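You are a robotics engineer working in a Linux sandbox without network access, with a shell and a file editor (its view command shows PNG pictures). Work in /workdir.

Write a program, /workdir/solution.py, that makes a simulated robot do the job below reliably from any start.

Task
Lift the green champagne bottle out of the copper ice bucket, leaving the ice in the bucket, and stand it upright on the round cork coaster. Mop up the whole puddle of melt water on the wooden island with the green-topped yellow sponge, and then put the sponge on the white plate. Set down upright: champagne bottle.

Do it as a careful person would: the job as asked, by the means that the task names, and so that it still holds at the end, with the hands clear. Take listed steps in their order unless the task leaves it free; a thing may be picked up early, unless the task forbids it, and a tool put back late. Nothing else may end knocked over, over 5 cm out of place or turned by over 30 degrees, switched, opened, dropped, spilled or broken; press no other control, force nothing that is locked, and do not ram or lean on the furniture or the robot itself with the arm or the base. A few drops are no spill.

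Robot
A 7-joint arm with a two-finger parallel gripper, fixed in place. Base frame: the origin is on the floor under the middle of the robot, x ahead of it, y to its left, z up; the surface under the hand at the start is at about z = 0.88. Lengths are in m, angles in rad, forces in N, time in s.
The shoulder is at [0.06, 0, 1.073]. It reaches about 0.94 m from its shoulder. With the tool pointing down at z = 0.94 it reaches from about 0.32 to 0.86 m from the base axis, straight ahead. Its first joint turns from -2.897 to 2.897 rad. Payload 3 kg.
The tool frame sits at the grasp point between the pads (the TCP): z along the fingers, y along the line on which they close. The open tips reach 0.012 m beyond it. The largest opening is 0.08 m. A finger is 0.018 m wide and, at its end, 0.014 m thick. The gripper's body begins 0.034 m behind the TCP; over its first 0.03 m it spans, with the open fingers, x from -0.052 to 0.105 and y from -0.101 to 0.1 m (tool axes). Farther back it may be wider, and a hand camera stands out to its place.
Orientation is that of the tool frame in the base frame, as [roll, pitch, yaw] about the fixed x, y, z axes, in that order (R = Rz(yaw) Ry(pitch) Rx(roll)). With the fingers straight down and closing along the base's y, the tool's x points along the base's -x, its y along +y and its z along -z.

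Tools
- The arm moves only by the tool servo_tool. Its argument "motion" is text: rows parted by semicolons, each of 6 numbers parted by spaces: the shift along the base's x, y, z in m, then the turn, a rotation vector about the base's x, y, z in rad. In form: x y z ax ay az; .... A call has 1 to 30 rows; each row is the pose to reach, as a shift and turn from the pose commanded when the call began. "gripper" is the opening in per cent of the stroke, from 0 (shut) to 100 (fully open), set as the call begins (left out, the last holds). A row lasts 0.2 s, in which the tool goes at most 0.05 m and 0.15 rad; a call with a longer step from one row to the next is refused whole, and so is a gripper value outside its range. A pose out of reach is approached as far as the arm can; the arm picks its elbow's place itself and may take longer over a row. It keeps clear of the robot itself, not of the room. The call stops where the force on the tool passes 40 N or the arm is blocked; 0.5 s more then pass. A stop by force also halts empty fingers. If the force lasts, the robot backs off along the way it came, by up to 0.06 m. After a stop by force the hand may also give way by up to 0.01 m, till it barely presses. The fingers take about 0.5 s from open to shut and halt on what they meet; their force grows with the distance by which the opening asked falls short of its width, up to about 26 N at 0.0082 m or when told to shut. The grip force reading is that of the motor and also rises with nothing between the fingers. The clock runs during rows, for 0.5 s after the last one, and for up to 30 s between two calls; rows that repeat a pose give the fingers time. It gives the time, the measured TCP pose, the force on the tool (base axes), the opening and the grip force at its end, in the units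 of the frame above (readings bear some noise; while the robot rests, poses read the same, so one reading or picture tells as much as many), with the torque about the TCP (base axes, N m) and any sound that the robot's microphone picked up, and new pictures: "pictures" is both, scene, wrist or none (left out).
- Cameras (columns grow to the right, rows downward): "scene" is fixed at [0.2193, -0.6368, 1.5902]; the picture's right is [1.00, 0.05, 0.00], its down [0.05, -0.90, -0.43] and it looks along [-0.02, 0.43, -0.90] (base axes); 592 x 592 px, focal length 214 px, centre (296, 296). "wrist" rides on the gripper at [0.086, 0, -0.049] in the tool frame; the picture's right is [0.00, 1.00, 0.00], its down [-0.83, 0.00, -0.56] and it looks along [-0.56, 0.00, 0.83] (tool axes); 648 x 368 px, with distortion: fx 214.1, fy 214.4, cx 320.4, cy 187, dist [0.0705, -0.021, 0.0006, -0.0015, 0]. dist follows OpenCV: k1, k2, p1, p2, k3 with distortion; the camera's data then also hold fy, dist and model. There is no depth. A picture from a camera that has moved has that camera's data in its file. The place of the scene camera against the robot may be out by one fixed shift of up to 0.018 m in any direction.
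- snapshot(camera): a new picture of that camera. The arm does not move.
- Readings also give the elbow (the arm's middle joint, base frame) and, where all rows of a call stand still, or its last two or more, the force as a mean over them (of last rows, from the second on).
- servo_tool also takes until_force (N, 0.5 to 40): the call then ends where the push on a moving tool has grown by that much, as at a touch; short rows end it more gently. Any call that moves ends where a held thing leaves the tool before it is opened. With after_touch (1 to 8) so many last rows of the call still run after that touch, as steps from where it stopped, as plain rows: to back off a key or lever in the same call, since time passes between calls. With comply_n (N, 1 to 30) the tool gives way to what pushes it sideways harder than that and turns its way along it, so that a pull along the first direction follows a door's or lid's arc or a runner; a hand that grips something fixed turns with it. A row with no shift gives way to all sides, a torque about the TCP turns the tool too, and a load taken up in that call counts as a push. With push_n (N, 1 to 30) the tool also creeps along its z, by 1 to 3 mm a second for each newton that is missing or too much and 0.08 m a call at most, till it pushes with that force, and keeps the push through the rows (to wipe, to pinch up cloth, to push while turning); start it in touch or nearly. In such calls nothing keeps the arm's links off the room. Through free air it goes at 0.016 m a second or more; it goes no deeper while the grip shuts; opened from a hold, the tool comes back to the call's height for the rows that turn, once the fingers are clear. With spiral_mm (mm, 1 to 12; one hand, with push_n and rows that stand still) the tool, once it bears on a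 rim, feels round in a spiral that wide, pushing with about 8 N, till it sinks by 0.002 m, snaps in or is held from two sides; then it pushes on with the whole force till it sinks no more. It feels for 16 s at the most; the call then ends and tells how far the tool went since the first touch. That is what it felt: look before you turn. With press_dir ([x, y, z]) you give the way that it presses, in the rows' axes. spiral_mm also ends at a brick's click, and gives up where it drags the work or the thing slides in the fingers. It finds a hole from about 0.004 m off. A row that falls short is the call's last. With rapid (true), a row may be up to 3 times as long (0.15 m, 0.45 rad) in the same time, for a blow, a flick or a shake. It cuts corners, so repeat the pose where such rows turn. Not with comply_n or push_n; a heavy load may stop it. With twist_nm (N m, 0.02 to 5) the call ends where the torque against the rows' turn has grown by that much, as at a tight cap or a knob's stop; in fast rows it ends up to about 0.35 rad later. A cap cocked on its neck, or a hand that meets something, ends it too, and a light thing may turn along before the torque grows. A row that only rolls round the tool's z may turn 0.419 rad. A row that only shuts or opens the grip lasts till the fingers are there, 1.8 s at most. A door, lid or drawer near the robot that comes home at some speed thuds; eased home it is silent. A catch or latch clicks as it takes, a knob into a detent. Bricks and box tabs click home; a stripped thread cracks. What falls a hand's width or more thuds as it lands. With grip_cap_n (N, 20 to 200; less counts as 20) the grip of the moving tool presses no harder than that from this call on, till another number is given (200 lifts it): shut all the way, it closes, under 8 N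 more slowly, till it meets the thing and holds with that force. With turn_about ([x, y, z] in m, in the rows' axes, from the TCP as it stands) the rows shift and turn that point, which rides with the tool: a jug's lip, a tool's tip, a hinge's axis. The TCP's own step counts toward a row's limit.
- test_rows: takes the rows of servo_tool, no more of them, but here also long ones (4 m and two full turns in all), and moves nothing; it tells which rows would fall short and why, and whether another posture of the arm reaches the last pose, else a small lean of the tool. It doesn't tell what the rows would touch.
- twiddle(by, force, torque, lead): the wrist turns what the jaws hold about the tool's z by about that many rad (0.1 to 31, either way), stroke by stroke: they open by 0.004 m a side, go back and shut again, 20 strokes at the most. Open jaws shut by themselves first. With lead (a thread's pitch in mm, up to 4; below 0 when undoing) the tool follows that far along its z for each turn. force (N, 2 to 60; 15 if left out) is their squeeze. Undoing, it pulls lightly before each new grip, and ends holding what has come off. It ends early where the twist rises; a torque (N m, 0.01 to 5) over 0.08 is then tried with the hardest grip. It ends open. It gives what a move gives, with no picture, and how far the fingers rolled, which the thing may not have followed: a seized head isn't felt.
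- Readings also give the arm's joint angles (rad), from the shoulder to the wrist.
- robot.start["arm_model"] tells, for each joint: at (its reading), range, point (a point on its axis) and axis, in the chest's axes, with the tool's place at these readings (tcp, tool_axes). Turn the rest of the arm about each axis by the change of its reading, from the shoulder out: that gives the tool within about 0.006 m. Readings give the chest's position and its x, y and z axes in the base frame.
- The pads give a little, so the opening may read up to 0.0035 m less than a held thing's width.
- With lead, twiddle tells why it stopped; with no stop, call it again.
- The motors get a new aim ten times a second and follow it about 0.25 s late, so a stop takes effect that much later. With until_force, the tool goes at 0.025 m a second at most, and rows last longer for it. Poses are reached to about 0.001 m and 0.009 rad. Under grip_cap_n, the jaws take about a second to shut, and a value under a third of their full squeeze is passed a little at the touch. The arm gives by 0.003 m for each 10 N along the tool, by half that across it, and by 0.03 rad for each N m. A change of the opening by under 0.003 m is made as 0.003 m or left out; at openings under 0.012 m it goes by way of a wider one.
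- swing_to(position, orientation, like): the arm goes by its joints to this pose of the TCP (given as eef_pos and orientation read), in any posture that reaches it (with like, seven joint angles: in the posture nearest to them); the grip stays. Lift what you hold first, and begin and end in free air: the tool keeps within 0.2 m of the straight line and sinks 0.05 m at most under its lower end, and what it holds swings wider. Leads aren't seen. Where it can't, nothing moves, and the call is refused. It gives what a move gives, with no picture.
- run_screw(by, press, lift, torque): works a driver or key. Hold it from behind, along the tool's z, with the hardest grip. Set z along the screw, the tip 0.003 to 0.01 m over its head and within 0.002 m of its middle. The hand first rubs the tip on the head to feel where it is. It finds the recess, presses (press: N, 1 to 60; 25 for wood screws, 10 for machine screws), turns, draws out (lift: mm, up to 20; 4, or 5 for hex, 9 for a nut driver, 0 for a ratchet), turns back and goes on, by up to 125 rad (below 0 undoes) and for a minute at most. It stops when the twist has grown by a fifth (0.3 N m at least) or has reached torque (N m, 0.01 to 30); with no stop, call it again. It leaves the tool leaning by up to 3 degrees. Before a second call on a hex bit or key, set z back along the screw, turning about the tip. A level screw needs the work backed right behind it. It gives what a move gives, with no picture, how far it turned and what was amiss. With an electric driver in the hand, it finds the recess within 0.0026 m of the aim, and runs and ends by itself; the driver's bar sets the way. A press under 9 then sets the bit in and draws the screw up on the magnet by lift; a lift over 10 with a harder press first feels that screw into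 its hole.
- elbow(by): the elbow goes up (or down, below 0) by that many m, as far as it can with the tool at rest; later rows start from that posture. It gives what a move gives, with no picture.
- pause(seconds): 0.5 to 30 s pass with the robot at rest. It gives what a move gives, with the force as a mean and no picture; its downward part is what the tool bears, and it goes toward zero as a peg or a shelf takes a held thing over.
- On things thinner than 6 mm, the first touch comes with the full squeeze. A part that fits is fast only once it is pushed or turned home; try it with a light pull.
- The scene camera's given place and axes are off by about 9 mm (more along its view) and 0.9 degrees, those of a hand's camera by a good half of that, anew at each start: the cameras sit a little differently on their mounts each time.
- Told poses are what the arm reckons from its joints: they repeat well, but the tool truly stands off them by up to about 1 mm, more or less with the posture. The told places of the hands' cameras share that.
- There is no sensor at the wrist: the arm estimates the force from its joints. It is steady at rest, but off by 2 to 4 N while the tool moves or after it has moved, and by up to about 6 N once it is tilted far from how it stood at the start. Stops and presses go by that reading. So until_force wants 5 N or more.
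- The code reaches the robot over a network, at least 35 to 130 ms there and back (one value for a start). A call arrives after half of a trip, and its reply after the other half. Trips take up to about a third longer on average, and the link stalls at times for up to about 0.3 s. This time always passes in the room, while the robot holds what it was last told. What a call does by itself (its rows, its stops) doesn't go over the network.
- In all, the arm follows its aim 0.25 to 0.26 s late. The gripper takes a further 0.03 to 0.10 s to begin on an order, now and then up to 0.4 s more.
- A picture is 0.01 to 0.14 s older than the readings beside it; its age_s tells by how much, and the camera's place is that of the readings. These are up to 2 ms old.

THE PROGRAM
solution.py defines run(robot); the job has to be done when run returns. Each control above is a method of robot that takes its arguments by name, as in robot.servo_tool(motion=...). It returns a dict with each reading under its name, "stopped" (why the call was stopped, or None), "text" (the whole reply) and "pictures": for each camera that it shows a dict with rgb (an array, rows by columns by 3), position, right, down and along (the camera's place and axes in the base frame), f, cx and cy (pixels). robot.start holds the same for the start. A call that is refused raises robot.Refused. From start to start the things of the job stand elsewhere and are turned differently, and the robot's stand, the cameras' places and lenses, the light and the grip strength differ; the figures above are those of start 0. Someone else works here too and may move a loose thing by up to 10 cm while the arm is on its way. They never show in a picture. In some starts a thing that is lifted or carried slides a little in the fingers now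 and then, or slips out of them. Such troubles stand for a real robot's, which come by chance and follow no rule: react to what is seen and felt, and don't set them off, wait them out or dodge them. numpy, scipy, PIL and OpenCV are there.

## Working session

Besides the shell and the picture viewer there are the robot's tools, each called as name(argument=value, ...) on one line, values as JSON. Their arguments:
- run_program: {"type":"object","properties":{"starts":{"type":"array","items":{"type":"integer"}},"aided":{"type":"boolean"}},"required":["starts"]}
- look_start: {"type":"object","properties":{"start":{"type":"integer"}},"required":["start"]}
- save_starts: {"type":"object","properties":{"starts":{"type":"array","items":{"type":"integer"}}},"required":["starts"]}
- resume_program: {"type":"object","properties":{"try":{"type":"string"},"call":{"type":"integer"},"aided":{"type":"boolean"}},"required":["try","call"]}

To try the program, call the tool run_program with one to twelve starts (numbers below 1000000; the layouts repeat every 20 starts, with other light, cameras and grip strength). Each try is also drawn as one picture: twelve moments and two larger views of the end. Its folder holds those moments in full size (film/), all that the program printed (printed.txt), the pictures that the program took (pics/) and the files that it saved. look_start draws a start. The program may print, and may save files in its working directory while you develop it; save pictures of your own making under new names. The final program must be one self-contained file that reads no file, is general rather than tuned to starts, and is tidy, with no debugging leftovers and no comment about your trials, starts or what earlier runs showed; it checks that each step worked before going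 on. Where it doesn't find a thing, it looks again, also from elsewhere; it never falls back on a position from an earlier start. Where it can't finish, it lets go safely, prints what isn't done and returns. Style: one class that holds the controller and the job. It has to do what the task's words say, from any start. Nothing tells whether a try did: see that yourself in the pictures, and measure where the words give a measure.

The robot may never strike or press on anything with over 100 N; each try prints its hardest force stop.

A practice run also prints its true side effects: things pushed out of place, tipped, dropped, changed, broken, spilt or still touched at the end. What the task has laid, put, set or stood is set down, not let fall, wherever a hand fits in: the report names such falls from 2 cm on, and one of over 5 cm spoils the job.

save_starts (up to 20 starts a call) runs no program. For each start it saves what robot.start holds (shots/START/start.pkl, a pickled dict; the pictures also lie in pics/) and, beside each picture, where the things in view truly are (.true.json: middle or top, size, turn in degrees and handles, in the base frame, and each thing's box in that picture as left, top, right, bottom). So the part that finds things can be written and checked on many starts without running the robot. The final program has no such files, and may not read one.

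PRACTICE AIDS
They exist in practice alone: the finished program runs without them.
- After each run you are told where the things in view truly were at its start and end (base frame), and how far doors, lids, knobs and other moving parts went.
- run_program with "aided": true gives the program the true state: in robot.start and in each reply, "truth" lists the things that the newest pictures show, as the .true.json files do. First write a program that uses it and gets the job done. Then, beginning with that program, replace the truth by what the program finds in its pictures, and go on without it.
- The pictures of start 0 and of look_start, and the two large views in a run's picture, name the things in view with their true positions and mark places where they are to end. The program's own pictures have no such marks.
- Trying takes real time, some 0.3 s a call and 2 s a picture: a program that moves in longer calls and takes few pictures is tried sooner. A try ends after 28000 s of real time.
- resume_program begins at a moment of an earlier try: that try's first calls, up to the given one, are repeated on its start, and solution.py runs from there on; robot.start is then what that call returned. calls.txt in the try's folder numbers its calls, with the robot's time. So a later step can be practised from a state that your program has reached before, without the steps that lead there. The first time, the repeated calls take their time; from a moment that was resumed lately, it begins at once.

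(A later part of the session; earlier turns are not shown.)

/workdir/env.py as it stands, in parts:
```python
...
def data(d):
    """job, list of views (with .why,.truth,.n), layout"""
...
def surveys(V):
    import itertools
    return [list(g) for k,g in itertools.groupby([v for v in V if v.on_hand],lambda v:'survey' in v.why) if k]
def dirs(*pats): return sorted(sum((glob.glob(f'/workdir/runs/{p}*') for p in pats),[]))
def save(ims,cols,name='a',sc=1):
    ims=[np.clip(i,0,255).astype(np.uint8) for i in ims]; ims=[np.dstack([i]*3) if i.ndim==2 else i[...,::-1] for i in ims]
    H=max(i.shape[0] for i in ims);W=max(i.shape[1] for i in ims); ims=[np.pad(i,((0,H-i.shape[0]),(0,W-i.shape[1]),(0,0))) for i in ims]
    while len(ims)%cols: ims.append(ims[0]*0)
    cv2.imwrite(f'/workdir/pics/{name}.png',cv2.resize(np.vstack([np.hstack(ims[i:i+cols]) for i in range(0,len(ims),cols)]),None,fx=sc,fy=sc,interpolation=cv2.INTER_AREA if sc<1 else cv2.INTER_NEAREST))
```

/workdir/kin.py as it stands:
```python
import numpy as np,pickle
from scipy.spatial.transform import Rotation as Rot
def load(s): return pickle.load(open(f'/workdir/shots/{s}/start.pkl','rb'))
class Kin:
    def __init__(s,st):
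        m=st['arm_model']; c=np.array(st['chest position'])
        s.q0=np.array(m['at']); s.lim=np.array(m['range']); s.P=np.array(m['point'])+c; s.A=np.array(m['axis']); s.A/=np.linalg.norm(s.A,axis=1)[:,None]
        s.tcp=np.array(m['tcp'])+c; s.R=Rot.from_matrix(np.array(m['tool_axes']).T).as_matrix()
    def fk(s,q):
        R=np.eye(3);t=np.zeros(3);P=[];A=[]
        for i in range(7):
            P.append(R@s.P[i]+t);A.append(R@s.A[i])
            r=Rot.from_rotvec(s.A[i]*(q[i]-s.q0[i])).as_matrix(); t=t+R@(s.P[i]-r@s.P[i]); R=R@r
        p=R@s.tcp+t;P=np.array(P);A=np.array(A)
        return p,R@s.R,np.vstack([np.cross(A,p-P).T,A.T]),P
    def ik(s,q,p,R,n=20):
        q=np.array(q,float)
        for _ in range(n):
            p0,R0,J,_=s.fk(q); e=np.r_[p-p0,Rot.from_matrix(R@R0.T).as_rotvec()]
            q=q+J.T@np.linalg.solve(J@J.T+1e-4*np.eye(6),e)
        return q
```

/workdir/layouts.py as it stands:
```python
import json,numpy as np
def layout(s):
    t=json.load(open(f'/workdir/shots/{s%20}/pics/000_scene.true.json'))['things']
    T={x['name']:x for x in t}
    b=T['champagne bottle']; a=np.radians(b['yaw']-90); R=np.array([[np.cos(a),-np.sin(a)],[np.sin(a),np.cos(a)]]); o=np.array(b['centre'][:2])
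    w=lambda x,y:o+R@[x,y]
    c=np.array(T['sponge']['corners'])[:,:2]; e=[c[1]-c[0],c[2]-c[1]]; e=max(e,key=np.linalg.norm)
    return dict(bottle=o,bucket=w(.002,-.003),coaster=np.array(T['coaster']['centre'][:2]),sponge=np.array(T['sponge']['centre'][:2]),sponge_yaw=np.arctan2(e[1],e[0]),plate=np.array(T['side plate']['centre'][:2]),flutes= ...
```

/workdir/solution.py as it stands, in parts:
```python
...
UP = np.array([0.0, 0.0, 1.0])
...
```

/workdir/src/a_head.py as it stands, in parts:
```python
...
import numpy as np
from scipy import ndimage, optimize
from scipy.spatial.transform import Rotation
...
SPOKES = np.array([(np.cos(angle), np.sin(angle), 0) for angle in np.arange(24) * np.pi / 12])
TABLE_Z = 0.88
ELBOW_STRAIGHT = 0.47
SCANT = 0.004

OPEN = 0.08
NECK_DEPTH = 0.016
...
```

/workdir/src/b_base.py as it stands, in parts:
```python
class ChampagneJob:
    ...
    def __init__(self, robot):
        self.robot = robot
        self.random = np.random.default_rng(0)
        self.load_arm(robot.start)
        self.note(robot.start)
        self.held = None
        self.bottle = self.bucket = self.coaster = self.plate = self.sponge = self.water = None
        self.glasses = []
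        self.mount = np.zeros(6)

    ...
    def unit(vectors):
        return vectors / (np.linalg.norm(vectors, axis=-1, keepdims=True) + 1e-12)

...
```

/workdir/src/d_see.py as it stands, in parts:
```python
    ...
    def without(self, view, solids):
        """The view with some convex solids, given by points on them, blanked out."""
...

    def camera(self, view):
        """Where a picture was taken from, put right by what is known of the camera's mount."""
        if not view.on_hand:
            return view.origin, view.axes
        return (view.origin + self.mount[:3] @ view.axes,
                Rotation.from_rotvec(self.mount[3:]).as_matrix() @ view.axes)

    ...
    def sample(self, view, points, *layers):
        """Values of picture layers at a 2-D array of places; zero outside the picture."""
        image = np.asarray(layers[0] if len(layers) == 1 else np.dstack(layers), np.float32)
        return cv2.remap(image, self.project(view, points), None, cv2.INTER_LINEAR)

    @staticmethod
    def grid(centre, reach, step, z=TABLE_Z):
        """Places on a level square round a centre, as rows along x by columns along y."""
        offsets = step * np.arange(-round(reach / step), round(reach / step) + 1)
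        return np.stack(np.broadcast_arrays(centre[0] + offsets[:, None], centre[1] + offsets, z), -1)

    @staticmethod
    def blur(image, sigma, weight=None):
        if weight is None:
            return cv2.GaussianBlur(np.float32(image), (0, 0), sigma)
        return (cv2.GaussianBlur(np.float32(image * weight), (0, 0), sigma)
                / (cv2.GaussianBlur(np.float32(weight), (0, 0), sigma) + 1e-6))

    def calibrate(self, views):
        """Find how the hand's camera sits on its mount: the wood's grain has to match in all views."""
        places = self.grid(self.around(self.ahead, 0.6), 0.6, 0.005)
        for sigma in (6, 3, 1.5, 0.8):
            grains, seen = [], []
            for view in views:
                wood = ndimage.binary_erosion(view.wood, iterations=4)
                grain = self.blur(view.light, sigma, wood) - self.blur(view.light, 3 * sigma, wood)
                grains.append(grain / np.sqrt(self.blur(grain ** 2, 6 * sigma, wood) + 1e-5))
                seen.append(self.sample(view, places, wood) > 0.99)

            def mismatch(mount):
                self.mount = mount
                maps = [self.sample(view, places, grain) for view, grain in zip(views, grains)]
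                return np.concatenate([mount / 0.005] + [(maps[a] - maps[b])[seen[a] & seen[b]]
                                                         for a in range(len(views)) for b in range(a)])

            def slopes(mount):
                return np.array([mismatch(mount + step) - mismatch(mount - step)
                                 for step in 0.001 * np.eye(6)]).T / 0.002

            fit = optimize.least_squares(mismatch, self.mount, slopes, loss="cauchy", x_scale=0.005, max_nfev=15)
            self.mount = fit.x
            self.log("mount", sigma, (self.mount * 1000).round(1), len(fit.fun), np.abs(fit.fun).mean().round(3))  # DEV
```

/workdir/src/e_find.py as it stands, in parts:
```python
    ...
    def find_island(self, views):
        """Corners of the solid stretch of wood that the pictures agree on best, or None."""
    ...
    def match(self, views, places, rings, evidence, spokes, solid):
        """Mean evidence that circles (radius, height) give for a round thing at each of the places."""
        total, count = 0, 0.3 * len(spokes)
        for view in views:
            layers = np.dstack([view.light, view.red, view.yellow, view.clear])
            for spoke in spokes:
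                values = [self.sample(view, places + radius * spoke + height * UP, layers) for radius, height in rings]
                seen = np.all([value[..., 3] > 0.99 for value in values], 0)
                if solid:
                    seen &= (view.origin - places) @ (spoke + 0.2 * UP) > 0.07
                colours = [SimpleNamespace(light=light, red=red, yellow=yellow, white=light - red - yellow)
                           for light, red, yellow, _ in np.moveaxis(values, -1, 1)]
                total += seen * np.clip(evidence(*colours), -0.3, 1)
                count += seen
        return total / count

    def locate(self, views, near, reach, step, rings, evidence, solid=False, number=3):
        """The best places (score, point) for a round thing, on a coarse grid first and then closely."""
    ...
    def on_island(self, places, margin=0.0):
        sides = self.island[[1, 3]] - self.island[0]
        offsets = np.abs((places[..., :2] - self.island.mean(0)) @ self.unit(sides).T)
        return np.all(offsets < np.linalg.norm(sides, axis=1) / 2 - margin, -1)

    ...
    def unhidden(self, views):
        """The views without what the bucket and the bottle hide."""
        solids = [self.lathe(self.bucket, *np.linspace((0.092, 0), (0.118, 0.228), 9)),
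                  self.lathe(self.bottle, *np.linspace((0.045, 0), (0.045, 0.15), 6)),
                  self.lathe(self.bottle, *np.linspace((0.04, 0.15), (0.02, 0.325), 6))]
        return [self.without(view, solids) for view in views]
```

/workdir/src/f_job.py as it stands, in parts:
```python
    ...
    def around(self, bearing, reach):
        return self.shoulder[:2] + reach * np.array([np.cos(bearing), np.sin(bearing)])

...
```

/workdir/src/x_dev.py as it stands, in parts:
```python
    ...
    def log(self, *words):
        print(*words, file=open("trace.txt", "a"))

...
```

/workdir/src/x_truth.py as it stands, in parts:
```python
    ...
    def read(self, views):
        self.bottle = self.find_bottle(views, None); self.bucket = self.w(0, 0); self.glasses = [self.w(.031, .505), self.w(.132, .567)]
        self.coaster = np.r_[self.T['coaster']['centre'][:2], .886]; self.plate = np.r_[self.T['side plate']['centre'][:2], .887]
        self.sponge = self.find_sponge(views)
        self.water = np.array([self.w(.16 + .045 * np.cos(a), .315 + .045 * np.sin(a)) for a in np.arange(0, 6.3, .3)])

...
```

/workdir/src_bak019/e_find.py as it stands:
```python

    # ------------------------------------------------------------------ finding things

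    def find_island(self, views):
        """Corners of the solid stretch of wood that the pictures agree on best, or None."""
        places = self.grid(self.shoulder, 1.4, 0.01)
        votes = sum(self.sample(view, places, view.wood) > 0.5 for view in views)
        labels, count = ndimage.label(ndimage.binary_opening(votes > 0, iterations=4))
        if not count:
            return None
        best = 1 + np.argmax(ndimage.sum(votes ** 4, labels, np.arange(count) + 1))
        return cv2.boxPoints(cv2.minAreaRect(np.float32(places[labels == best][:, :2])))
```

View /workdir/pics/a.png

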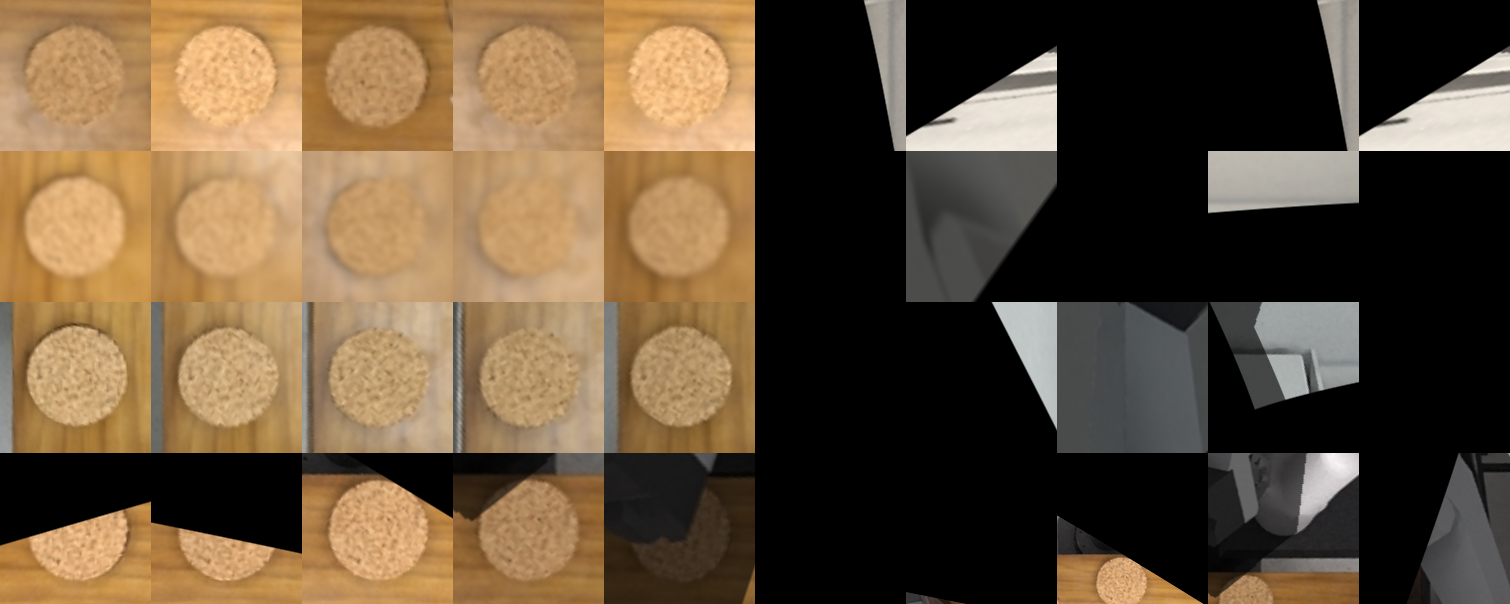

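```bash
cd /workdir; python - <<'E'
p='src/e_find.py'; s=open(p).read()
s=s.replace("total, count = 0, 0.3 * len(spokes)","total, count = 0, 0.15 * len(views) * len(spokes)")
s=s.replace('''                total += seen * np.clip(evidence(*colours), -0.3, 1)
                count += seen
''','''                vote = np.where(seen, np.clip(evidence(*colours), -0.3, 1), np.nan)
                total, count = total + np.nan_to_num(vote), count + np.isfinite(vote)
''')
open(p,'w').write(s)
E
cat > t4.py <<'E'
from env import *
from multiprocessing import Pool
cv2.setNumThreads(1)
def cork(a): return np.min([(a.yellow-.2)/.08,(a.red-.1)/.05,(.55-a.yellow)/.08],0)
def co4(a,b): return np.where((b.yellow<.43)&(cork(a)>0),np.nan,np.minimum((a.white-b.white-.05)/.15,cork(a)))
def co5(a,m,b): return np.minimum(cork(a),np.maximum((a.white-b.white-.05)/.15,np.where(b.yellow<.43,(a.light-m.light)/.04,-1)))
T={
'fl1':('flutes',.003,[(.0229,.285),(.0264,.285),(.0299,.285)],lambda a,b,c:(np.minimum(a.light,c.light)-b.light)/.06),
'fl2':('flutes',.003,[(.0224,.285),(.0264,.285),(.0304,.285)],lambda a,b,c:(np.minimum(a.light,c.light)-b.light-.01)/.04),
'co4':('coaster',.005,[(.045,.006),(.056,.006)],co4),
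'co5':('coaster',.004,[(.045,.006),(.051,.004),(.057,.004)],co5),
}
def f(d):
    j,V,L=data(d); S=surveys(V); out={}; mid=np.r_[j.island.mean(0),.88]
    j.bucket=np.r_[L['bucket'],.88]; j.bottle=np.r_[L['bottle'],.97]; W=j.unhidden(S[0])
    for k,(what,step,rings,ev) in T.items():
        tr=np.reshape(L[what],(-1,2)); R=j.locate(S[0] if what=='bucket' else W,mid,.6,step,rings,ev,number=5); n=len(tr)
        out[k]=(R[n-1][0],R[n][0],max(np.linalg.norm(p[:2]-tr,axis=1).min() for s,p in R[:n])*1000)
    g=[v for v in V if 'move_bottle' in v.why][0]; end=[np.array(v.truth['champagne bottle']['centre'])-.15*UP for v in S[1] if 'champagne bottle' in v.truth][0]
    for nm,rings,ev in (('b1',[(.0235,.197),(.0295,.181),(.040,.16)],lambda a,b,c:np.min([(a.light-b.light)/.7,(a.yellow-b.yellow)/.4,(c.yellow-b.yellow)/.2+.2,(b.red-c.red)/.15+.2],0)),):
        for k,views,near,tr,reach in (('s',S[0],j.bottle+[.01,.01,0],j.bottle,.15),('g',[g],j.bottle+[.01,.01,0],j.bottle,.1),('e',S[1],mid+.006*UP,end,.6)):
            R=j.locate(views,near,reach,.004,rings,ev,solid=True); out[nm+k]=(R[0][0],R[1][0],np.linalg.norm(R[0][1]-tr)*1000)
            if k=='g': out[nm+'depth']=(0,0,(R[0][1]-tr)[:2]@j.unit((tr-g.origin)[:2])*1000)
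    return out
O=Pool(2).map(f,dirs('020','019'))
for k in O[0]:
    a=np.array([o[k] for o in O]); print(k,'true',np.sort(a[:,0])[[0,1,2,9]],'false',np.sort(a[:,1])[[9,-3,-2,-1]],'err',np.sort(a[:,2])[[0,9,-2,-1]],a[10:,2].round(1))
E
export OMP_NUM_THREADS=1 OPENBLAS_NUM_THREADS=1; time python t4.py
```

```text
fl1 true [0.404 0.432 0.452 0.631] false [0.217 0.242 0.287 0.293] err [0.417 1.375 4.919 6.537] [0.6 1.6 1.2 1.6 0.8 0.6 0.7 2.5]
fl2 true [0.445 0.455 0.509 0.664] false [0.209 0.287 0.29  0.33 ] err [0.458 1.377 4.806 6.57 ] [0.5 1.6 1.1 1.7 0.9 0.7 0.8 2.5]
co4 true [0.763 0.77  0.778 0.825] false [0.155 0.2   0.256 0.271] err [0.519 1.499 2.595 3.801] [1.2 0.8 0.7 0.7 2.2 1.6 0.5 1.7]
co5 true [0.743 0.758 0.771 0.841] false [0.26  0.384 0.393 0.4  ] err [0.334 1.089 2.734 4.004] [1.1 0.4 0.5 0.5 1.7 0.4 0.3 1.4]
b1s true [0.252 0.308 0.341 0.433] false [0.024 0.049 0.068 0.078] err [0.333 1.104 4.087 5.66 ] [0.7 0.6 1.1 1.2 2.9 1.  1.5 2.4]
b1g true [0.547 0.579 0.582 0.626] false [0.217 0.275 0.279 0.314] err [0.671 2.296 5.533 7.255] [1.2 1.4 1.1 0.7 2.  2.3 1.5 3.7]
b1depth true [0. 0. 0. 0.] false [0. 0. 0. 0.] err [-7.255 -1.526 -0.33   0.458] [ 0.5 -0.9 -1.  -0.3 -0.5 -1.5 -1.2 -3.6]
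b1e true [0.356 0.37  0.375 0.419] false [0.026 0.057 0.058 0.077] err [0.144 1.089 2.116 3.214] [0.4 1.1 1.5 0.7 1.8 1.4 1.1 3.2]
real	2m10.816s
user	3m29.366s
sys	0m4.540s
```

```bash
cd /workdir; cat > t1.py <<'E'
from env import *
ims=[];A=[]
for d in dirs('020','019'):
    j,V,L=data(d); S=surveys(V)
    for v in S[0]:
        for k in range(4):
            a=L['sponge_yaw']+k*np.pi/2; n=np.array([np.cos(a),np.sin(a),0]); p=np.r_[L['sponge'],.893]+n*(.045,.03)[k%2]
            if n@j.unit(v.origin-p)>.4:
                s=j.sample(v,p[None,None],v.light,v.red,v.yellow,v.clear)[0,0]
                if s[3]>.9: A.append(s[:3])
    P=[v for v in V if 'peek' in v.why]
    if len(ims)<54:
      for v in P:
        a=j.sample(v,j.grid(L['puddle'],.08,.001),v.rgb,v.yellow); ims+=[a[...,:3],np.dstack([a[...,3]*350]*3)][:2 if v is P[1] else 1][::1] if v is not P[2] else [a[...,:3],np.dstack([a[...,3]*350]*3)]
print(np.percentile(A,[0,10,50,90,100],axis=0).T)
save(ims[:50],10,'a',.95)
E
python t1.py 2>&1 | grep -v -i warn
```

```text
[[4.502 4.66  4.782 5.014 5.077]
 [0.117 0.136 0.183 0.239 0.269]
 [0.384 0.605 0.676 0.758 0.806]]
```

View /workdir/pics/a.png

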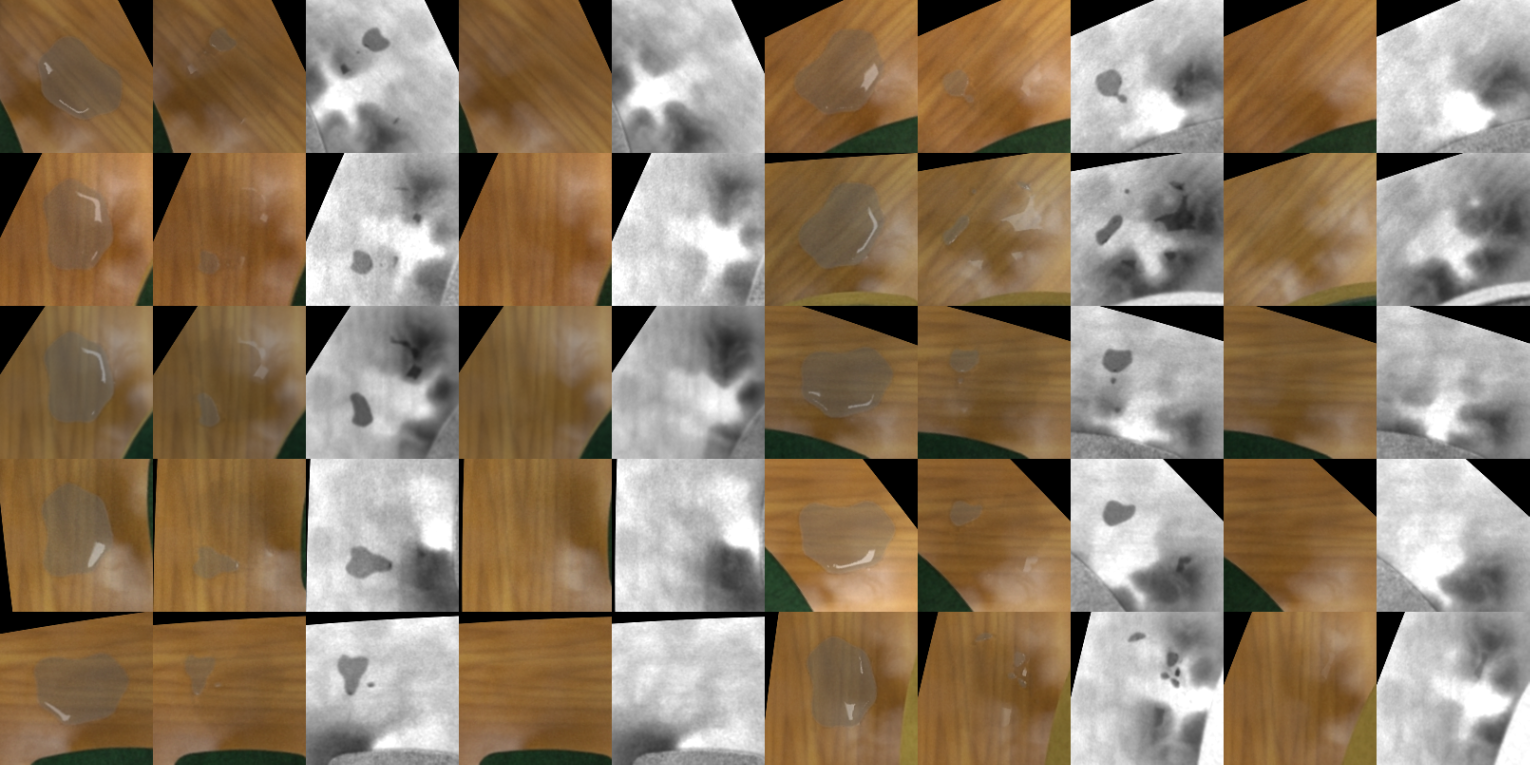

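```bash
cd /workdir; cat > t1.py <<'E'
from env import *
ims=[];A=[]
for d in dirs('020','019'):
    j,V,L=data(d); H=[v for v in V if v.held=='sponge']
    print(d[-3:],[int(np.argmax(v.green[:,300:340].mean(1)>.5)) for v in H],[v.truth['sponge']['centre'][2].__sub__(v.reply['eef_pos'][2]).__round__(3) for v in H if 'sponge' in v.truth],'tilt %.2f'%np.arccos(-Rotation.from_euler('xyz',H[0].reply['orientation']).as_matrix()[2,2]))
    if d[-3:] in('115','101'): ims+=[v.rgb for v in H]
save(ims,5,'a',.45)
E
python t1.py 2>&1 | grep -v -i warn
```

```text
100 [185, 186, 186, 186, 185] [-0.011, -0.01, -0.01, -0.01, -0.012] tilt 0.70
101 [161, 162, 162, 162, 161] [-0.008, -0.008, -0.008, -0.008, -0.009] tilt 0.50
103 [188, 189, 189, 188, 187] [-0.01, -0.01, -0.01, -0.01, -0.01] tilt 0.51
104 [178, 178, 178, 178, 178] [-0.011, -0.01, -0.01, -0.011, -0.011] tilt 0.25
105 [180, 181, 181, 181, 180] [-0.01, -0.01, -0.01, -0.01, -0.011] tilt 0.50
107 [157, 158, 158, 158, 158] [-0.01, -0.01, -0.009, -0.01, -0.01] tilt 0.70
108 [178, 178, 178, 178, 178] [-0.011, -0.01, -0.01, -0.01, -0.011] tilt 0.71
109 [163, 163, 163, 163, 163] [-0.012, -0.01, -0.011, -0.012, -0.011] tilt 0.60
111 [161, 161, 161, 161, 161] [-0.011, -0.011, -0.011, -0.011, -0.011] tilt 0.70
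rt2 [228, 227, 227, 227, 228] [-0.011, -0.009, -0.01, -0.009, -0.011] tilt 0.30
110 [178, 178, 178, 178, 178] [-0.011, -0.01, -0.01, -0.011, -0.011] tilt 0.70
112 [183, 184, 183, 183, 182] [-0.01, -0.011, -0.011, -0.01, -0.01] tilt 0.41
114 [183, 184, 184, 184, 183] [-0.011, -0.01, -0.01, -0.01, -0.011] tilt 0.70
115 [180, 181, 181, 181, 180] [-0.01, -0.01, -0.01, -0.01, -0.011] tilt 0.60
116 [174, 174, 174, 174, 174] [-0.01, -0.01, -0.011, -0.01, -0.011] tilt 0.60
117 [177, 177, 177, 177, 177] [-0.011, -0.01, -0.011, -0.011, -0.011] tilt 0.50
118 [179, 180, 180, 180, 179] [-0.011, -0.01, -0.01, -0.011, -0.011] tilt 0.51
119 [224, 224, 222, 223, 225] [-0.01, -0.008, -0.009, -0.009, -0.01] tilt 0.30
```

View /workdir/pics/a.png

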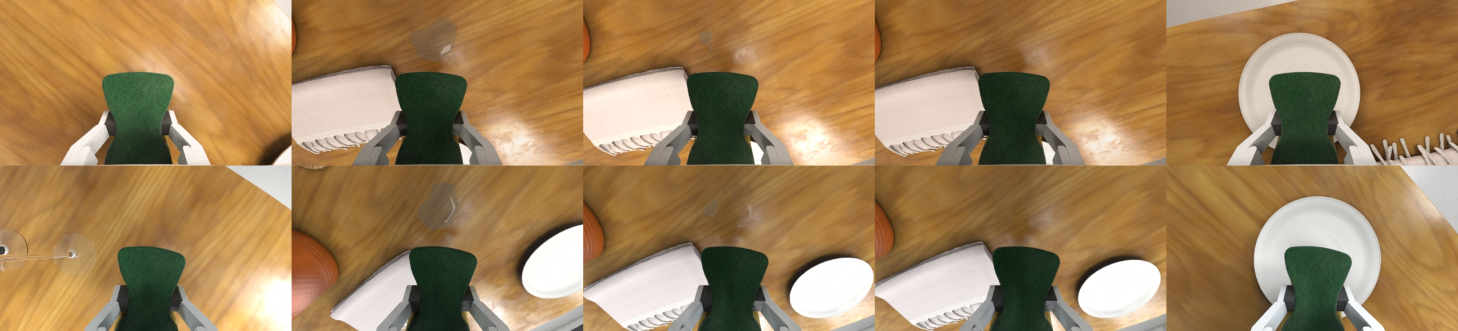

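```bash
cd /workdir; cat > t1.py <<'E'
from env import *
ims=[];A=[]
for d in dirs('020','019'):
    j,V,L=data(d); S=surveys(V); j.island=j.find_island(S[0]); mid=j.island.mean(0)
    j.bucket=np.r_[L['bucket'],.88]; j.bottle=np.r_[L['bottle'],.97]; W=j.unhidden(S[0])
    P=j.grid((0.28,.24),.62,.003)[66:-66]; P[...,:2]=P[...,:2]@L['R'].T+L['bottle']
    M=np.array([j.sample(v,P,v.yellow,v.clear) for v in W]); seen=M[...,1]>.99; y=j.blur((M[...,0]*seen).max(0),.7); ok=(seen.sum(0)>1)&j.on_island(P,.03); y/=np.median(y[ok])
    im=np.dstack([y*180]*3); m=ndimage.binary_opening((y<.75)&(y>.25)&ok,iterations=2); im[m,2]=255; im[~ok]*=.5
    if '020' in d: ims.append(im)
    o=[]
    for v in [v for v in V if 'peek' in v.why]:
        Q=j.grid(L['puddle'],.09,.001); a=j.sample(v,Q,v.yellow,v.clear*~ndimage.maximum_filter(v.green,35)); ok=a[...,1]>.99
        r=j.blur(a[...,0],3,ok)-j.blur(a[...,0],1.2,ok); z=np.linalg.norm(Q[...,:2]-L['puddle'],axis=2)<.06; r=r[ok&z]
        o.append('%.3f %4d %4d cov %.2f'%(r.max(),(r>.03).sum(),(r>.04).sum(),ok[z].mean()))
    print(d[-3:],' | '.join(o),np.linalg.norm(np.diff(j.island[:3],axis=0),axis=1))
save(ims,4,'a',.9)
E
python t1.py 2>&1 | grep -v -i warn
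```

```text
100 0.098  477  186 cov 1.00 | 0.078  283  137 cov 1.00 | 0.043   67    8 cov 1.00 [0.799 1.195]
101 0.089  458  207 cov 0.94 | 0.087  281  152 cov 0.94 | 0.032    4    0 cov 0.94 [1.202 0.806]
103 0.081  661  295 cov 1.00 | 0.092  300  169 cov 1.00 | 0.037   37    0 cov 1.00 [1.2 0.8]
104 0.075  621  285 cov 1.00 | 0.111  481  263 cov 1.00 | 0.039   13    0 cov 1.00 [1.209 0.806]
105 0.076  618  274 cov 1.00 | 0.070  369  172 cov 1.00 | 0.040   48    1 cov 1.00 [1.2 0.8]
107 0.091  555  283 cov 0.94 | 0.087  276  124 cov 0.94 | 0.043   20    4 cov 0.94 [1.2 0.8]
108 0.074  529  212 cov 1.00 | 0.085  269   87 cov 1.00 | 0.031    1    0 cov 1.00 [1.2 0.8]
109 0.075  651  293 cov 0.97 | 0.077  360  191 cov 0.97 | 0.038   16    0 cov 0.96 [1.219 0.809]
111 0.074  581  237 cov 0.96 | 0.135  289  115 cov 0.95 | 0.026    0    0 cov 0.95 [0.8 1.2]
rt2 0.084  590  265 cov 1.00 | 0.157  415  294 cov 1.00 | 0.050   49    9 cov 1.00 [1.21 0.8 ]
110 0.091  652  294 cov 1.00 | 0.070  372  177 cov 1.00 | 0.039   46    0 cov 1.00 [1.23 0.8 ]
112 0.068  565  213 cov 1.00 | 0.059  265   91 cov 1.00 | 0.034   14    0 cov 1.00 [0.8  1.31]
114 0.090  558  284 cov 1.00 | 0.076  170   56 cov 1.00 | 0.033   12    0 cov 1.00 [1.195 0.799]
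115 0.072  567  285 cov 1.00 | 0.083  406  174 cov 1.00 | 0.039   43    0 cov 1.00 [1.195 0.799]
116 0.072  582  266 cov 0.99 | 0.077  435  251 cov 0.99 | 0.089   94   57 cov 0.99 [1.195 0.799]
117 0.083  667  374 cov 1.00 | 0.101  392  232 cov 1.00 | 0.038   34    0 cov 1.00 [0.8  1.22]
118 0.078  477  202 cov 1.00 | 0.107  475  266 cov 1.00 | 0.053   75   26 cov 1.00 [0.8  1.24]
119 0.086  733  372 cov 1.00 | 0.124  397  275 cov 1.00 | 0.071   98   53 cov 1.00 [0.81 1.2 ]
```

View /workdir/pics/a.png

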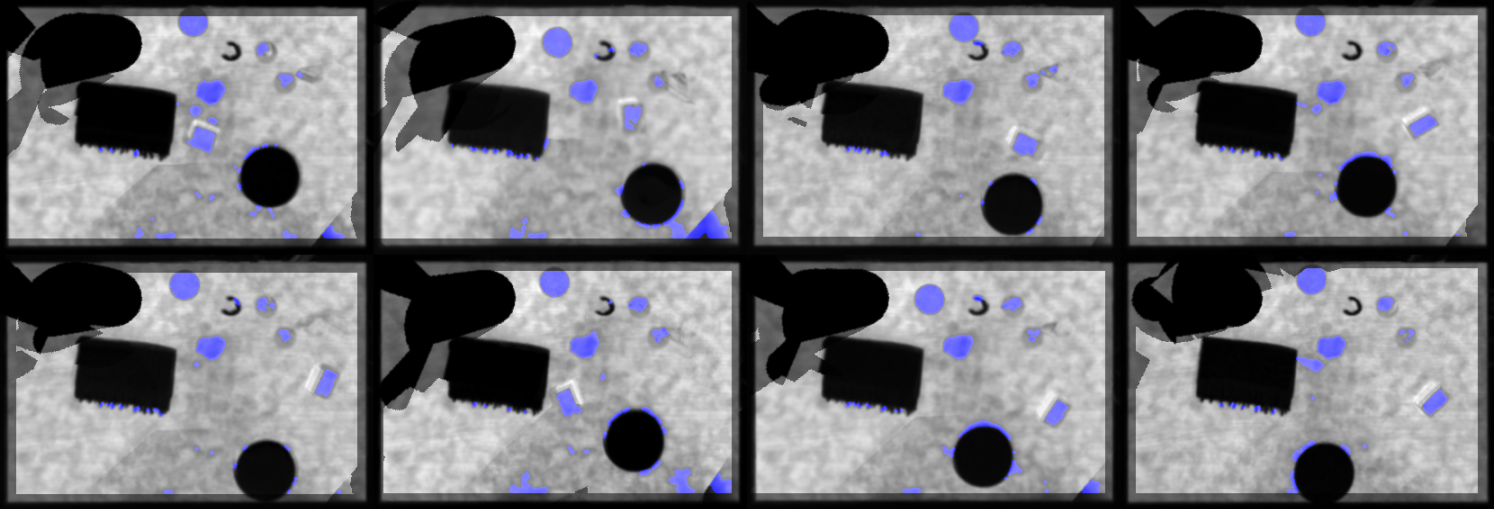

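```bash
cd /workdir; cat > t1.py <<'E'
from env import *
ims=[];A=[]
for d in dirs('020_start116','020_start118','020_start119','019_start2'):
    j,V,L=data(d)
    for v in [v for v in V if 'peek' in v.why][1:]:
        Q=j.grid(L['puddle'],.09,.001); a=j.sample(v,Q,v.yellow,v.clear*~ndimage.maximum_filter(v.green,35)); ok=a[...,1]>.99
        y=a[...,0]; r=j.blur(y,3,ok)-j.blur(y,1.2,ok); z=np.linalg.norm(Q[...,:2]-L['puddle'],axis=2)<.06
        g=np.hypot(*np.gradient(j.blur(y,1,ok)-j.blur(y,3,ok)))
        ims+=[j.sample(v,Q,v.rgb)*1.3,y*350,r*ok*4000*(.5+.5*z),g*ok*8000*(.5+.5*z)]
save(ims,8,'a',1)
E
python t1.py 2>&1 | grep -v -i warn
```

```text
(no output)
```

View /workdir/pics/a.png

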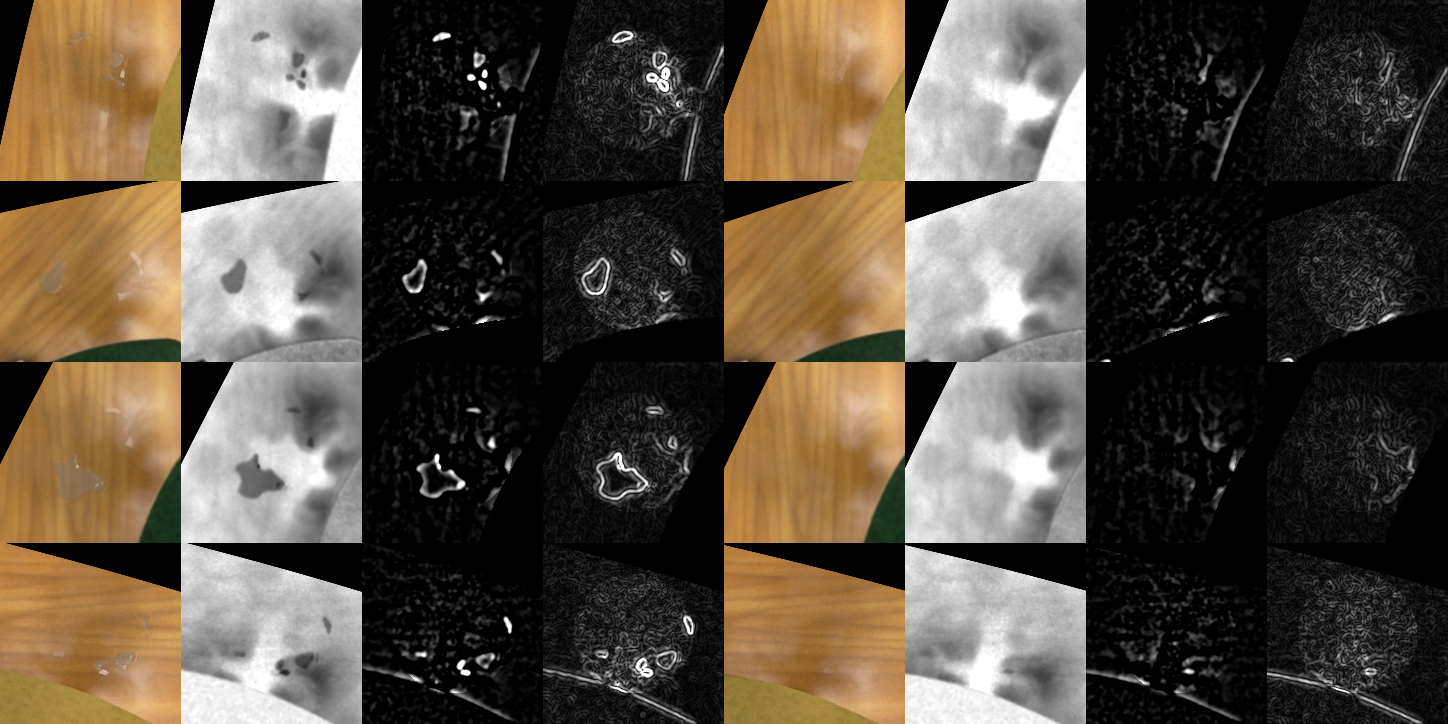

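```bash
cd /workdir; cat > src/e_find.py <<'E'

    # ------------------------------------------------------------------ finding things

    def on_island(self, places, margin=0.0):
        sides = self.island[[1, 3]] - self.island[0]
        offsets = np.abs((places[..., :2] - self.island.mean(0)) @ self.unit(sides).T)
        return np.all(offsets < np.linalg.norm(sides, axis=1) / 2 - margin, -1)

    def area(self, near, step, z=TABLE_Z):
        """Places to search: those about a point, or else the whole island."""
        return self.grid(self.island.mean(0), 0.66, step, z) if near is None else self.grid(near, 0.18, step, z)

    def match(self, views, places, rings, evidence, spokes, solid):
        """Mean vote for a round thing at each place.

        evidence() votes on the colours that each spoke meets on the rings (radius, height); NaN
        abstains. Of a solid thing only the side towards the camera votes.
        """
        total, count = 0, 0.15 * len(views) * len(spokes)
        for view in views:
            layers = np.dstack([view.light, view.red, view.yellow, view.clear])
            for spoke in spokes:
                values = np.array([self.sample(view, places + radius * spoke + height * UP, layers)
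                                   for radius, height in rings])
                seen = values[..., 3].min(0) > 0.99
                if solid:
                    seen &= (view.origin - places) @ (spoke + 0.2 * UP) > 0.07
                colours = [SimpleNamespace(light=light, red=red, yellow=yellow, white=light - red - yellow)
                           for light, red, yellow, _ in np.moveaxis(values, -1, 1)]
                vote = np.where(seen, np.clip(evidence(*colours), -0.3, 1), np.nan)
                total, count = total + np.nan_to_num(vote), count + np.isfinite(vote)
        return total / count

    def locate(self, views, places, rings, evidence, solid=False):
        """The best few (score, point) for a round thing: picked among the places, then refined."""
        coarse = self.match(views, places, rings, evidence, SPOKES[::2], solid)
        coarse[~self.on_island(places)] = -1
        step, found = places[1, 0, 0] - places[0, 0, 0], []
        for _ in range(5):
            peak = places[np.unravel_index(coarse.argmax(), coarse.shape)]
            coarse[np.linalg.norm(places - peak, axis=2) < 0.05] = -1
            close = self.grid(peak, 3 * step, step / 5, peak[2])
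            score = self.match(views, close, rings, evidence, SPOKES, solid)
            weight = np.maximum(score - 0.85 * score.max(), 0) + 1e-12
            found.append((score.max(), np.average(close.reshape(-1, 3), 0, weight.ravel())))
        self.scores = sorted([round(float(score), 2) for score, _ in found])[::-1]  # DEV
        self.log("   scores", evidence.__name__, self.scores[:3])  # DEV
        return found

    @staticmethod
    def best(found, least):
        score, point = max(found, key=lambda entry: entry[0], default=(least, None))
        return point if score > least else None

    def find_island(self, views):
        """Corners of the solid stretch of wood that the pictures agree on best."""
        places = self.grid(self.shoulder, 1.4, 0.01)
        votes = sum(self.sample(view, places, view.wood) > 0.5 for view in views)
        solid = ndimage.binary_opening(votes > 0, iterations=6)
        labels, count = ndimage.label(ndimage.binary_dilation(solid, iterations=8))
        if not count:
            return None
        label = 1 + np.argmax(ndimage.sum(votes ** 4, labels, np.arange(count) + 1))
        return cv2.boxPoints(cv2.minAreaRect(np.float32(places[solid & (labels == label)][:, :2])))

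    def find_bucket(self, views):
        def bright_rim(inside, rim, outside):
            return (2 * rim.white - inside.white - outside.white) / 0.5

        rings = [(radius, BUCKET_HEIGHT) for radius in (0.103, 0.11, 0.118)]
        return self.best(self.locate(views, self.area(None, 0.005), rings, bright_rim), 0.33)

    def find_bottle(self, views, near=None):
        """The bottle's foot, from the dark blue collar between its gold foil and its green glass."""
        def dark_collar(foil, collar, glass):
            return np.min([(foil.light - collar.light) / 0.7, (foil.yellow - collar.yellow) / 0.4,
                           (glass.yellow - collar.yellow + 0.04) / 0.2, (collar.red - glass.red + 0.03) / 0.15], 0)

        if near is not None:
            areas = [self.grid(near, 0.1, 0.003, near[2])]
        else:
            areas = [self.area(None, 0.004, COASTER_Z)]
            if self.bucket is not None:
                areas.append(self.grid(self.bucket, 0.1, 0.003, BUCKET_FLOOR_Z))
        rings = [(0.0235, 0.197), (0.0295, 0.181), (0.04, 0.16)]
        found = [entry for places in areas for entry in self.locate(views, places, rings, dark_collar, solid=True)]
        return self.best(found, 0.16 if near is None else 0.35)

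    def find_glasses(self, views):
        """Feet of the tall glasses, of which little shows but a thin dark rim."""
        def dark_rim(inside, rim, outside):
            return (np.minimum(inside.light, outside.light) - rim.light - 0.01) / 0.04

        rings = [(radius, GLASS_HEIGHT) for radius in (0.0224, 0.0264, 0.0304)]
        found = self.locate(self.unhidden(views), self.area(None, 0.003), rings, dark_rim)
        least = max(0.22, *(0.5 * score for score, _ in found))
        return [point for score, point in found if score > least] or None

    def find_coaster(self, views, near=None):
        """The middle of the cork disc. It is paler than wood, except where the wood glares."""
        def cork_edge(inside, outside):
            cork = np.min([(inside.yellow - 0.2) / 0.08, (0.55 - inside.yellow) / 0.08, (inside.red - 0.1) / 0.05], 0)
            vote = np.minimum((inside.white - outside.white - 0.05) / 0.15, cork)
            return np.where((outside.yellow < 0.43) & (cork > 0) & (vote < 0.5), np.nan, vote)

        places = self.area(near, 0.005, COASTER_Z)
        return self.best(self.locate(self.unhidden(views), places, [(0.045, 0), (0.056, 0)], cork_edge), 0.5)

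    def find_plate(self, views, near=None):
        def white_edge(inside, outside):
            vote = np.minimum((inside.white - outside.white - 0.08) / 0.25, (0.2 - abs(inside.yellow)) / 0.1)
            return np.where(np.minimum(inside.red, outside.red) < -0.15, np.nan, vote)

        places = self.area(near, 0.006, PLATE_Z)
        return self.best(self.locate(self.unhidden(views), places, [(0.095, 0.013), (0.105, 0.013)], white_edge), 0.5)

    def find_sponge(self, views, near=None):
        """Middle of the sponge's underside and the heading of its length, from its green top."""
        views, found = self.unhidden(views), []
        for rise in np.arange(0, 0.03, 0.007):
            places = self.area(near, 0.0015, TABLE_Z + rise + SPONGE_SIZE[2])
            votes = sum(self.sample(view, places, view.green * view.clear, view.clear) for view in views)
            top = (votes[..., 0] > np.maximum(0.6 * votes[..., 1], 0.5)) & self.on_island(places)
            for patch in self.patches(top, 1000):
                corners = cv2.boxPoints(cv2.minAreaRect(np.float32(places[patch][:, :2])))
                short, long = sorted(corners[[1, 3]] - corners[0], key=np.linalg.norm)
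                misfit = np.abs(np.linalg.norm([long, short], axis=1) - SPONGE_SIZE[:2]).sum()
                self.log("   sponge", rise, np.linalg.norm([long, short], axis=1).round(4), corners.mean(0).round(3))  # DEV
                found.append((-misfit - 0.3 * rise, np.r_[corners.mean(0), TABLE_Z + rise, np.arctan2(*long[::-1])]))
        return self.best(found, -0.025)

    def find_puddle(self, views):
        """Points of the patch that greys the wood in all views and, unlike glare, has a sharp edge."""
        places = self.area(None, 0.003)
        samples = np.array([self.sample(view, places, view.yellow, view.clear * ~view.green)
                            for view in self.unhidden(views)])
        seen = samples[..., 1] > 0.99
        bare = (seen.sum(0) > 1) & self.on_island(places, 0.04)
        for thing, radius in [(self.coaster, 0.056), (self.plate, 0.115), (self.sponge, 0.04),
                              *((glass, 0.045) for glass in self.glasses)]:
            if thing is not None:
                bare &= np.linalg.norm(places[..., :2] - thing[:2], axis=2) > radius
        if not bare.any():
            return None
        tint = self.blur((samples[..., 0] * seen).max(0), 0.7)
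        tint /= np.median(tint[bare])
        bare &= ndimage.minimum_filter(tint, 7) > 0.25
        slope, found = ndimage.maximum_filter(np.hypot(*np.gradient(tint)), 3), []
        for level in np.arange(0.6, 0.9, 0.05):
            for patch in self.patches(bare & (tint < level), 120):
                edge = slope[patch & ~ndimage.binary_erosion(patch)]
                found.append((np.percentile(edge, 15) * patch.sum() ** 0.25, places[patch][:, :2]))
        self.puddles = found  # DEV
        return self.best(found, 0.15)

    def find_drops(self, views):
        """Points where sharp grey specks are left in and about the puddle; None if it is not in view."""
        places = self.grid(self.puddle.mean(0), np.ptp(self.puddle, axis=0).max(), 0.001)
        distance = spatial.KDTree(self.puddle).query(places[..., :2])[0]
        strength = np.full(distance.shape, np.inf)
        for view in self.unhidden(views):
            foam = view.green | (view.yellow - 1.9 * view.red > np.median(view.yellow - 1.9 * view.red) + 0.2)
            foam = ndimage.maximum_filter(ndimage.binary_opening(foam, iterations=3), 21)
            yellow, clear = np.moveaxis(self.sample(view, places, view.yellow, view.clear * ~foam), 2, 0)
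            seen = clear > 0.99
            dip = (self.blur(yellow, 3, seen) - self.blur(yellow, 1.2, seen)) * seen
            strength[seen] = np.minimum(strength, ndimage.maximum_filter(dip, 3))[seen]
        if np.isinf(strength[distance < 0.003]).mean() > 0.05:
            return None
        wet = np.isfinite(strength) & (strength > 0.042) & (distance < 0.015)
        self.log("   drops", wet.sum(), strength[np.isfinite(strength) & (distance < 0.015)].max().round(3))  # DEV
        return places[wet & (wet.sum() > 20)][:, :2]
E
python - <<'E'
p='/workdir/src/d_see.py'; s=open(p).read()
s=s.replace('''    def camera(self, view):''','''    def unhidden(self, views):
        """The views without what the bucket and the bottle hide."""
        cones = [(self.bucket, (0.092, 0), (0.118, BUCKET_HEIGHT + 0.004)),
                 (self.bottle, (0.045, 0), (0.045, 0.15)), (self.bottle, (0.04, 0.15), (0.02, BOTTLE_HEIGHT))]
        solids = [np.vstack([foot + radius * SPOKES + height * UP for radius, height in np.linspace(low, high, 8)])
                  for foot, low, high in cones if foot is not None]
        return [self.without(view, solids) for view in views]

    def camera(self, view):''')
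s=s.replace('''    def calibrate(self''','''    @staticmethod
    def patches(mask, least):
        """Masks of the connected patches of at least so many cells, without thin spurs."""
        labels, count = ndimage.label(cv2.morphologyEx(np.uint8(mask), cv2.MORPH_OPEN, np.ones((3, 3))))
        sizes = np.bincount(labels.ravel())
        return [labels == label for label in range(1, count + 1) if sizes[label] >= least]

    def calibrate(self''')
s=s.replace("self.grid(self.around(self.ahead, 0.6), 0.6, 0.005)","self.area(None, 0.005)")
open(p,'w').write(s)
p='/workdir/src/a_head.py'; s=open(p).read()
s=s.replace("from scipy import ndimage, optimize","from scipy import ndimage, optimize, spatial")
s=s.replace("TABLE_Z = 0.88\n","""TABLE_Z = 0.88
COASTER_Z, PLATE_Z, BUCKET_FLOOR_Z = TABLE_Z + 0.006, TABLE_Z + 0.007, TABLE_Z + 0.09
BOTTLE_HEIGHT, BUCKET_HEIGHT, GLASS_HEIGHT = 0.325, 0.224, 0.285
SPONGE_SIZE = np.array([0.09, 0.06, 0.032])
""")
open(p,'w').write(s)
p='/workdir/src/b_base.py'; s=open(p).read()
s=s.replace("self.water = None","self.puddle = None")
open(p,'w').write(s)
E
cat > t4.py <<'E'
from env import *
from multiprocessing import Pool
cv2.setNumThreads(1)
def f(d):
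    j,V,L=data(d); S=surveys(V); out=''
    for W in S[:2]:
        T={}; [T.update(v.truth) for v in W]
        out+='\n'+d[-3:]
        tr=dict(bucket=L['bucket'],bottle=T['champagne bottle']['centre'][:2],glasses=L['flutes'],coaster=L['coaster'],plate=L['plate'],sponge=L['sponge'],puddle=L['puddle'])
        for n in tr:
            p=getattr(j,'find_'+n)(W); out+=' |%s '%n[:2]
            if p is not None: setattr(j,n,p)
            if n=='puddle':
                g=[s for s,q in j.puddles if np.linalg.norm(q.mean(0)-L['puddle'])<.03]; b=[s for s,q in j.puddles if np.linalg.norm(q.mean(0)-L['puddle'])>=.03]
                out+='%.2f %.2f n%d'%(max(g+[0]),max(b+[0]),0 if p is None else len(p)); continue
            if n=='sponge' and p is not None: out+='z%d a%d'%((p[2]-.8799)*1000,np.degrees((p[3]-L['sponge_yaw']+np.pi/2)%np.pi-np.pi/2))
            else: out+=' '.join('%.2f'%s for s in j.scores[n=='glasses':][:2])
            out+=' --' if p is None else ' e%.0f'%(1000*max(np.linalg.norm(q[:2]-np.reshape(tr[n],(-1,2)),axis=1).min() for q in np.atleast_2d(p)))
    return out
print(''.join(Pool(2).map(f,dirs(*sys.argv[1:]))))
E
export OMP_NUM_THREADS=1 OPENBLAS_NUM_THREADS=1; time python t4.py 020
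```

```text
110 |bu 0.57 0.20 e1 |bo 0.47 0.01 e1 |gl 0.66 0.13 e0 |co 0.82 0.29 e1 |pl 0.84 0.32 e1 |sp z0 a0 e3 |pu 0.30 0.25 n696
110 |bu 0.67 0.18 e1 |bo 0.02 0.02 e0 |gl 0.71 0.10 e0 |co 0.40 0.30 -- |pl 0.84 0.33 e1 |sp z0 a0 e3 |pu 0.31 0.27 n694
112 |bu 0.64 0.21 e2 |bo 0.37 0.02 e1 |gl 0.52 0.14 e2 |co 0.76 0.20 e1 |pl 0.74 0.33 e4 |sp z0 a0 e5 |pu 0.21 0.25 n160
112 |bu 0.67 0.22 e2 |bo 0.03 0.01 e1 |gl 0.53 0.12 e2 |co 0.30 0.20 -- |pl 0.74 0.31 e4 |sp z0 a-1 e5 |pu 0.24 0.24 n156
114 |bu 0.63 0.22 e2 |bo 0.41 0.02 e1 |gl 0.67 0.15 e1 |co 0.84 0.18 e1 |pl 0.73 0.26 e3 |sp z0 a0 e3 |pu 0.26 0.28 n259
114 |bu 0.63 0.16 e2 |bo 0.03 0.00 e1 |gl 0.67 0.15 e1 |co 0.44 0.15 -- |pl 0.72 0.25 e3 |sp z0 a0 e4 |pu 0.26 0.24 n617
115 |bu 0.61 0.18 e1 |bo 0.43 0.02 e1 |gl 0.55 0.20 e2 |co 0.83 0.19 e1 |pl 0.80 0.30 e2 |sp z0 a0 e4 |pu 0.31 0.17 n615
115 |bu 0.67 0.21 e1 |bo 0.03 0.01 e1 |gl 0.61 0.19 e1 |co 0.43 0.20 -- |pl 0.80 0.30 e2 |sp z0 a0 e3 |pu 0.33 0.21 n686
116 |bu 0.61 0.21 e1 |bo 0.42 0.02 e3 |gl 0.62 0.14 e1 |co 0.84 0.19 e2 |pl 0.69 0.28 e1 |sp 0.69 0.28 -- |pu 0.31 0.26 n658
116 |bu 0.67 0.20 e1 |bo 0.02 0.02 e2 |gl 0.61 0.12 e1 |co 0.50 0.19 e4 |pl 0.67 0.27 e2 |sp 0.67 0.27 -- |pu 0.29 0.26 n589
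117 |bu 0.58 0.22 e1 |bo 0.53 0.02 e1 |gl 0.78 0.25 e1 |co 0.82 0.28 e2 |pl 0.77 0.26 e1 |sp z7 a0 e7 |pu 0.26 0.18 n532
117 |bu 0.67 0.21 e1 |bo 0.02 0.02 e1 |gl 0.80 0.24 e1 |co 0.52 0.30 e1 |pl 0.77 0.28 e1 |sp z7 a0 e6 |pu 0.26 0.20 n566
118 |bu 0.61 0.18 e1 |bo 0.43 0.02 e1 |gl 0.69 0.14 e1 |co 0.80 0.17 e1 |pl 0.77 0.27 e2 |sp z0 a0 e4 |pu 0.23 0.19 n626
118 |bu 0.67 0.18 e1 |bo 0.03 0.02 e1 |gl 0.68 0.16 e1 |co 0.58 0.19 e2 |pl 0.76 0.27 e2 |sp z0 a0 e4 |pu 0.27 0.19 n631
119 |bu 0.61 0.27 e0 |bo 0.25 0.00 e2 |gl 0.73 0.17 e2 |co 0.78 0.22 e2 |pl 0.66 0.26 e3 |sp z0 a0 e1 |pu 0.36 0.17 n695
119 |bu 0.65 0.19 e1 |bo 0.01 0.00 e3 |gl 0.75 0.19 e3 |co 0.63 0.18 e2 |pl 0.67 0.25 e3 |sp z0 a0 e1 |pu 0.37 0.19 n674
real	2m16.615s
user	3m56.406s
sys	0m5.158s
```

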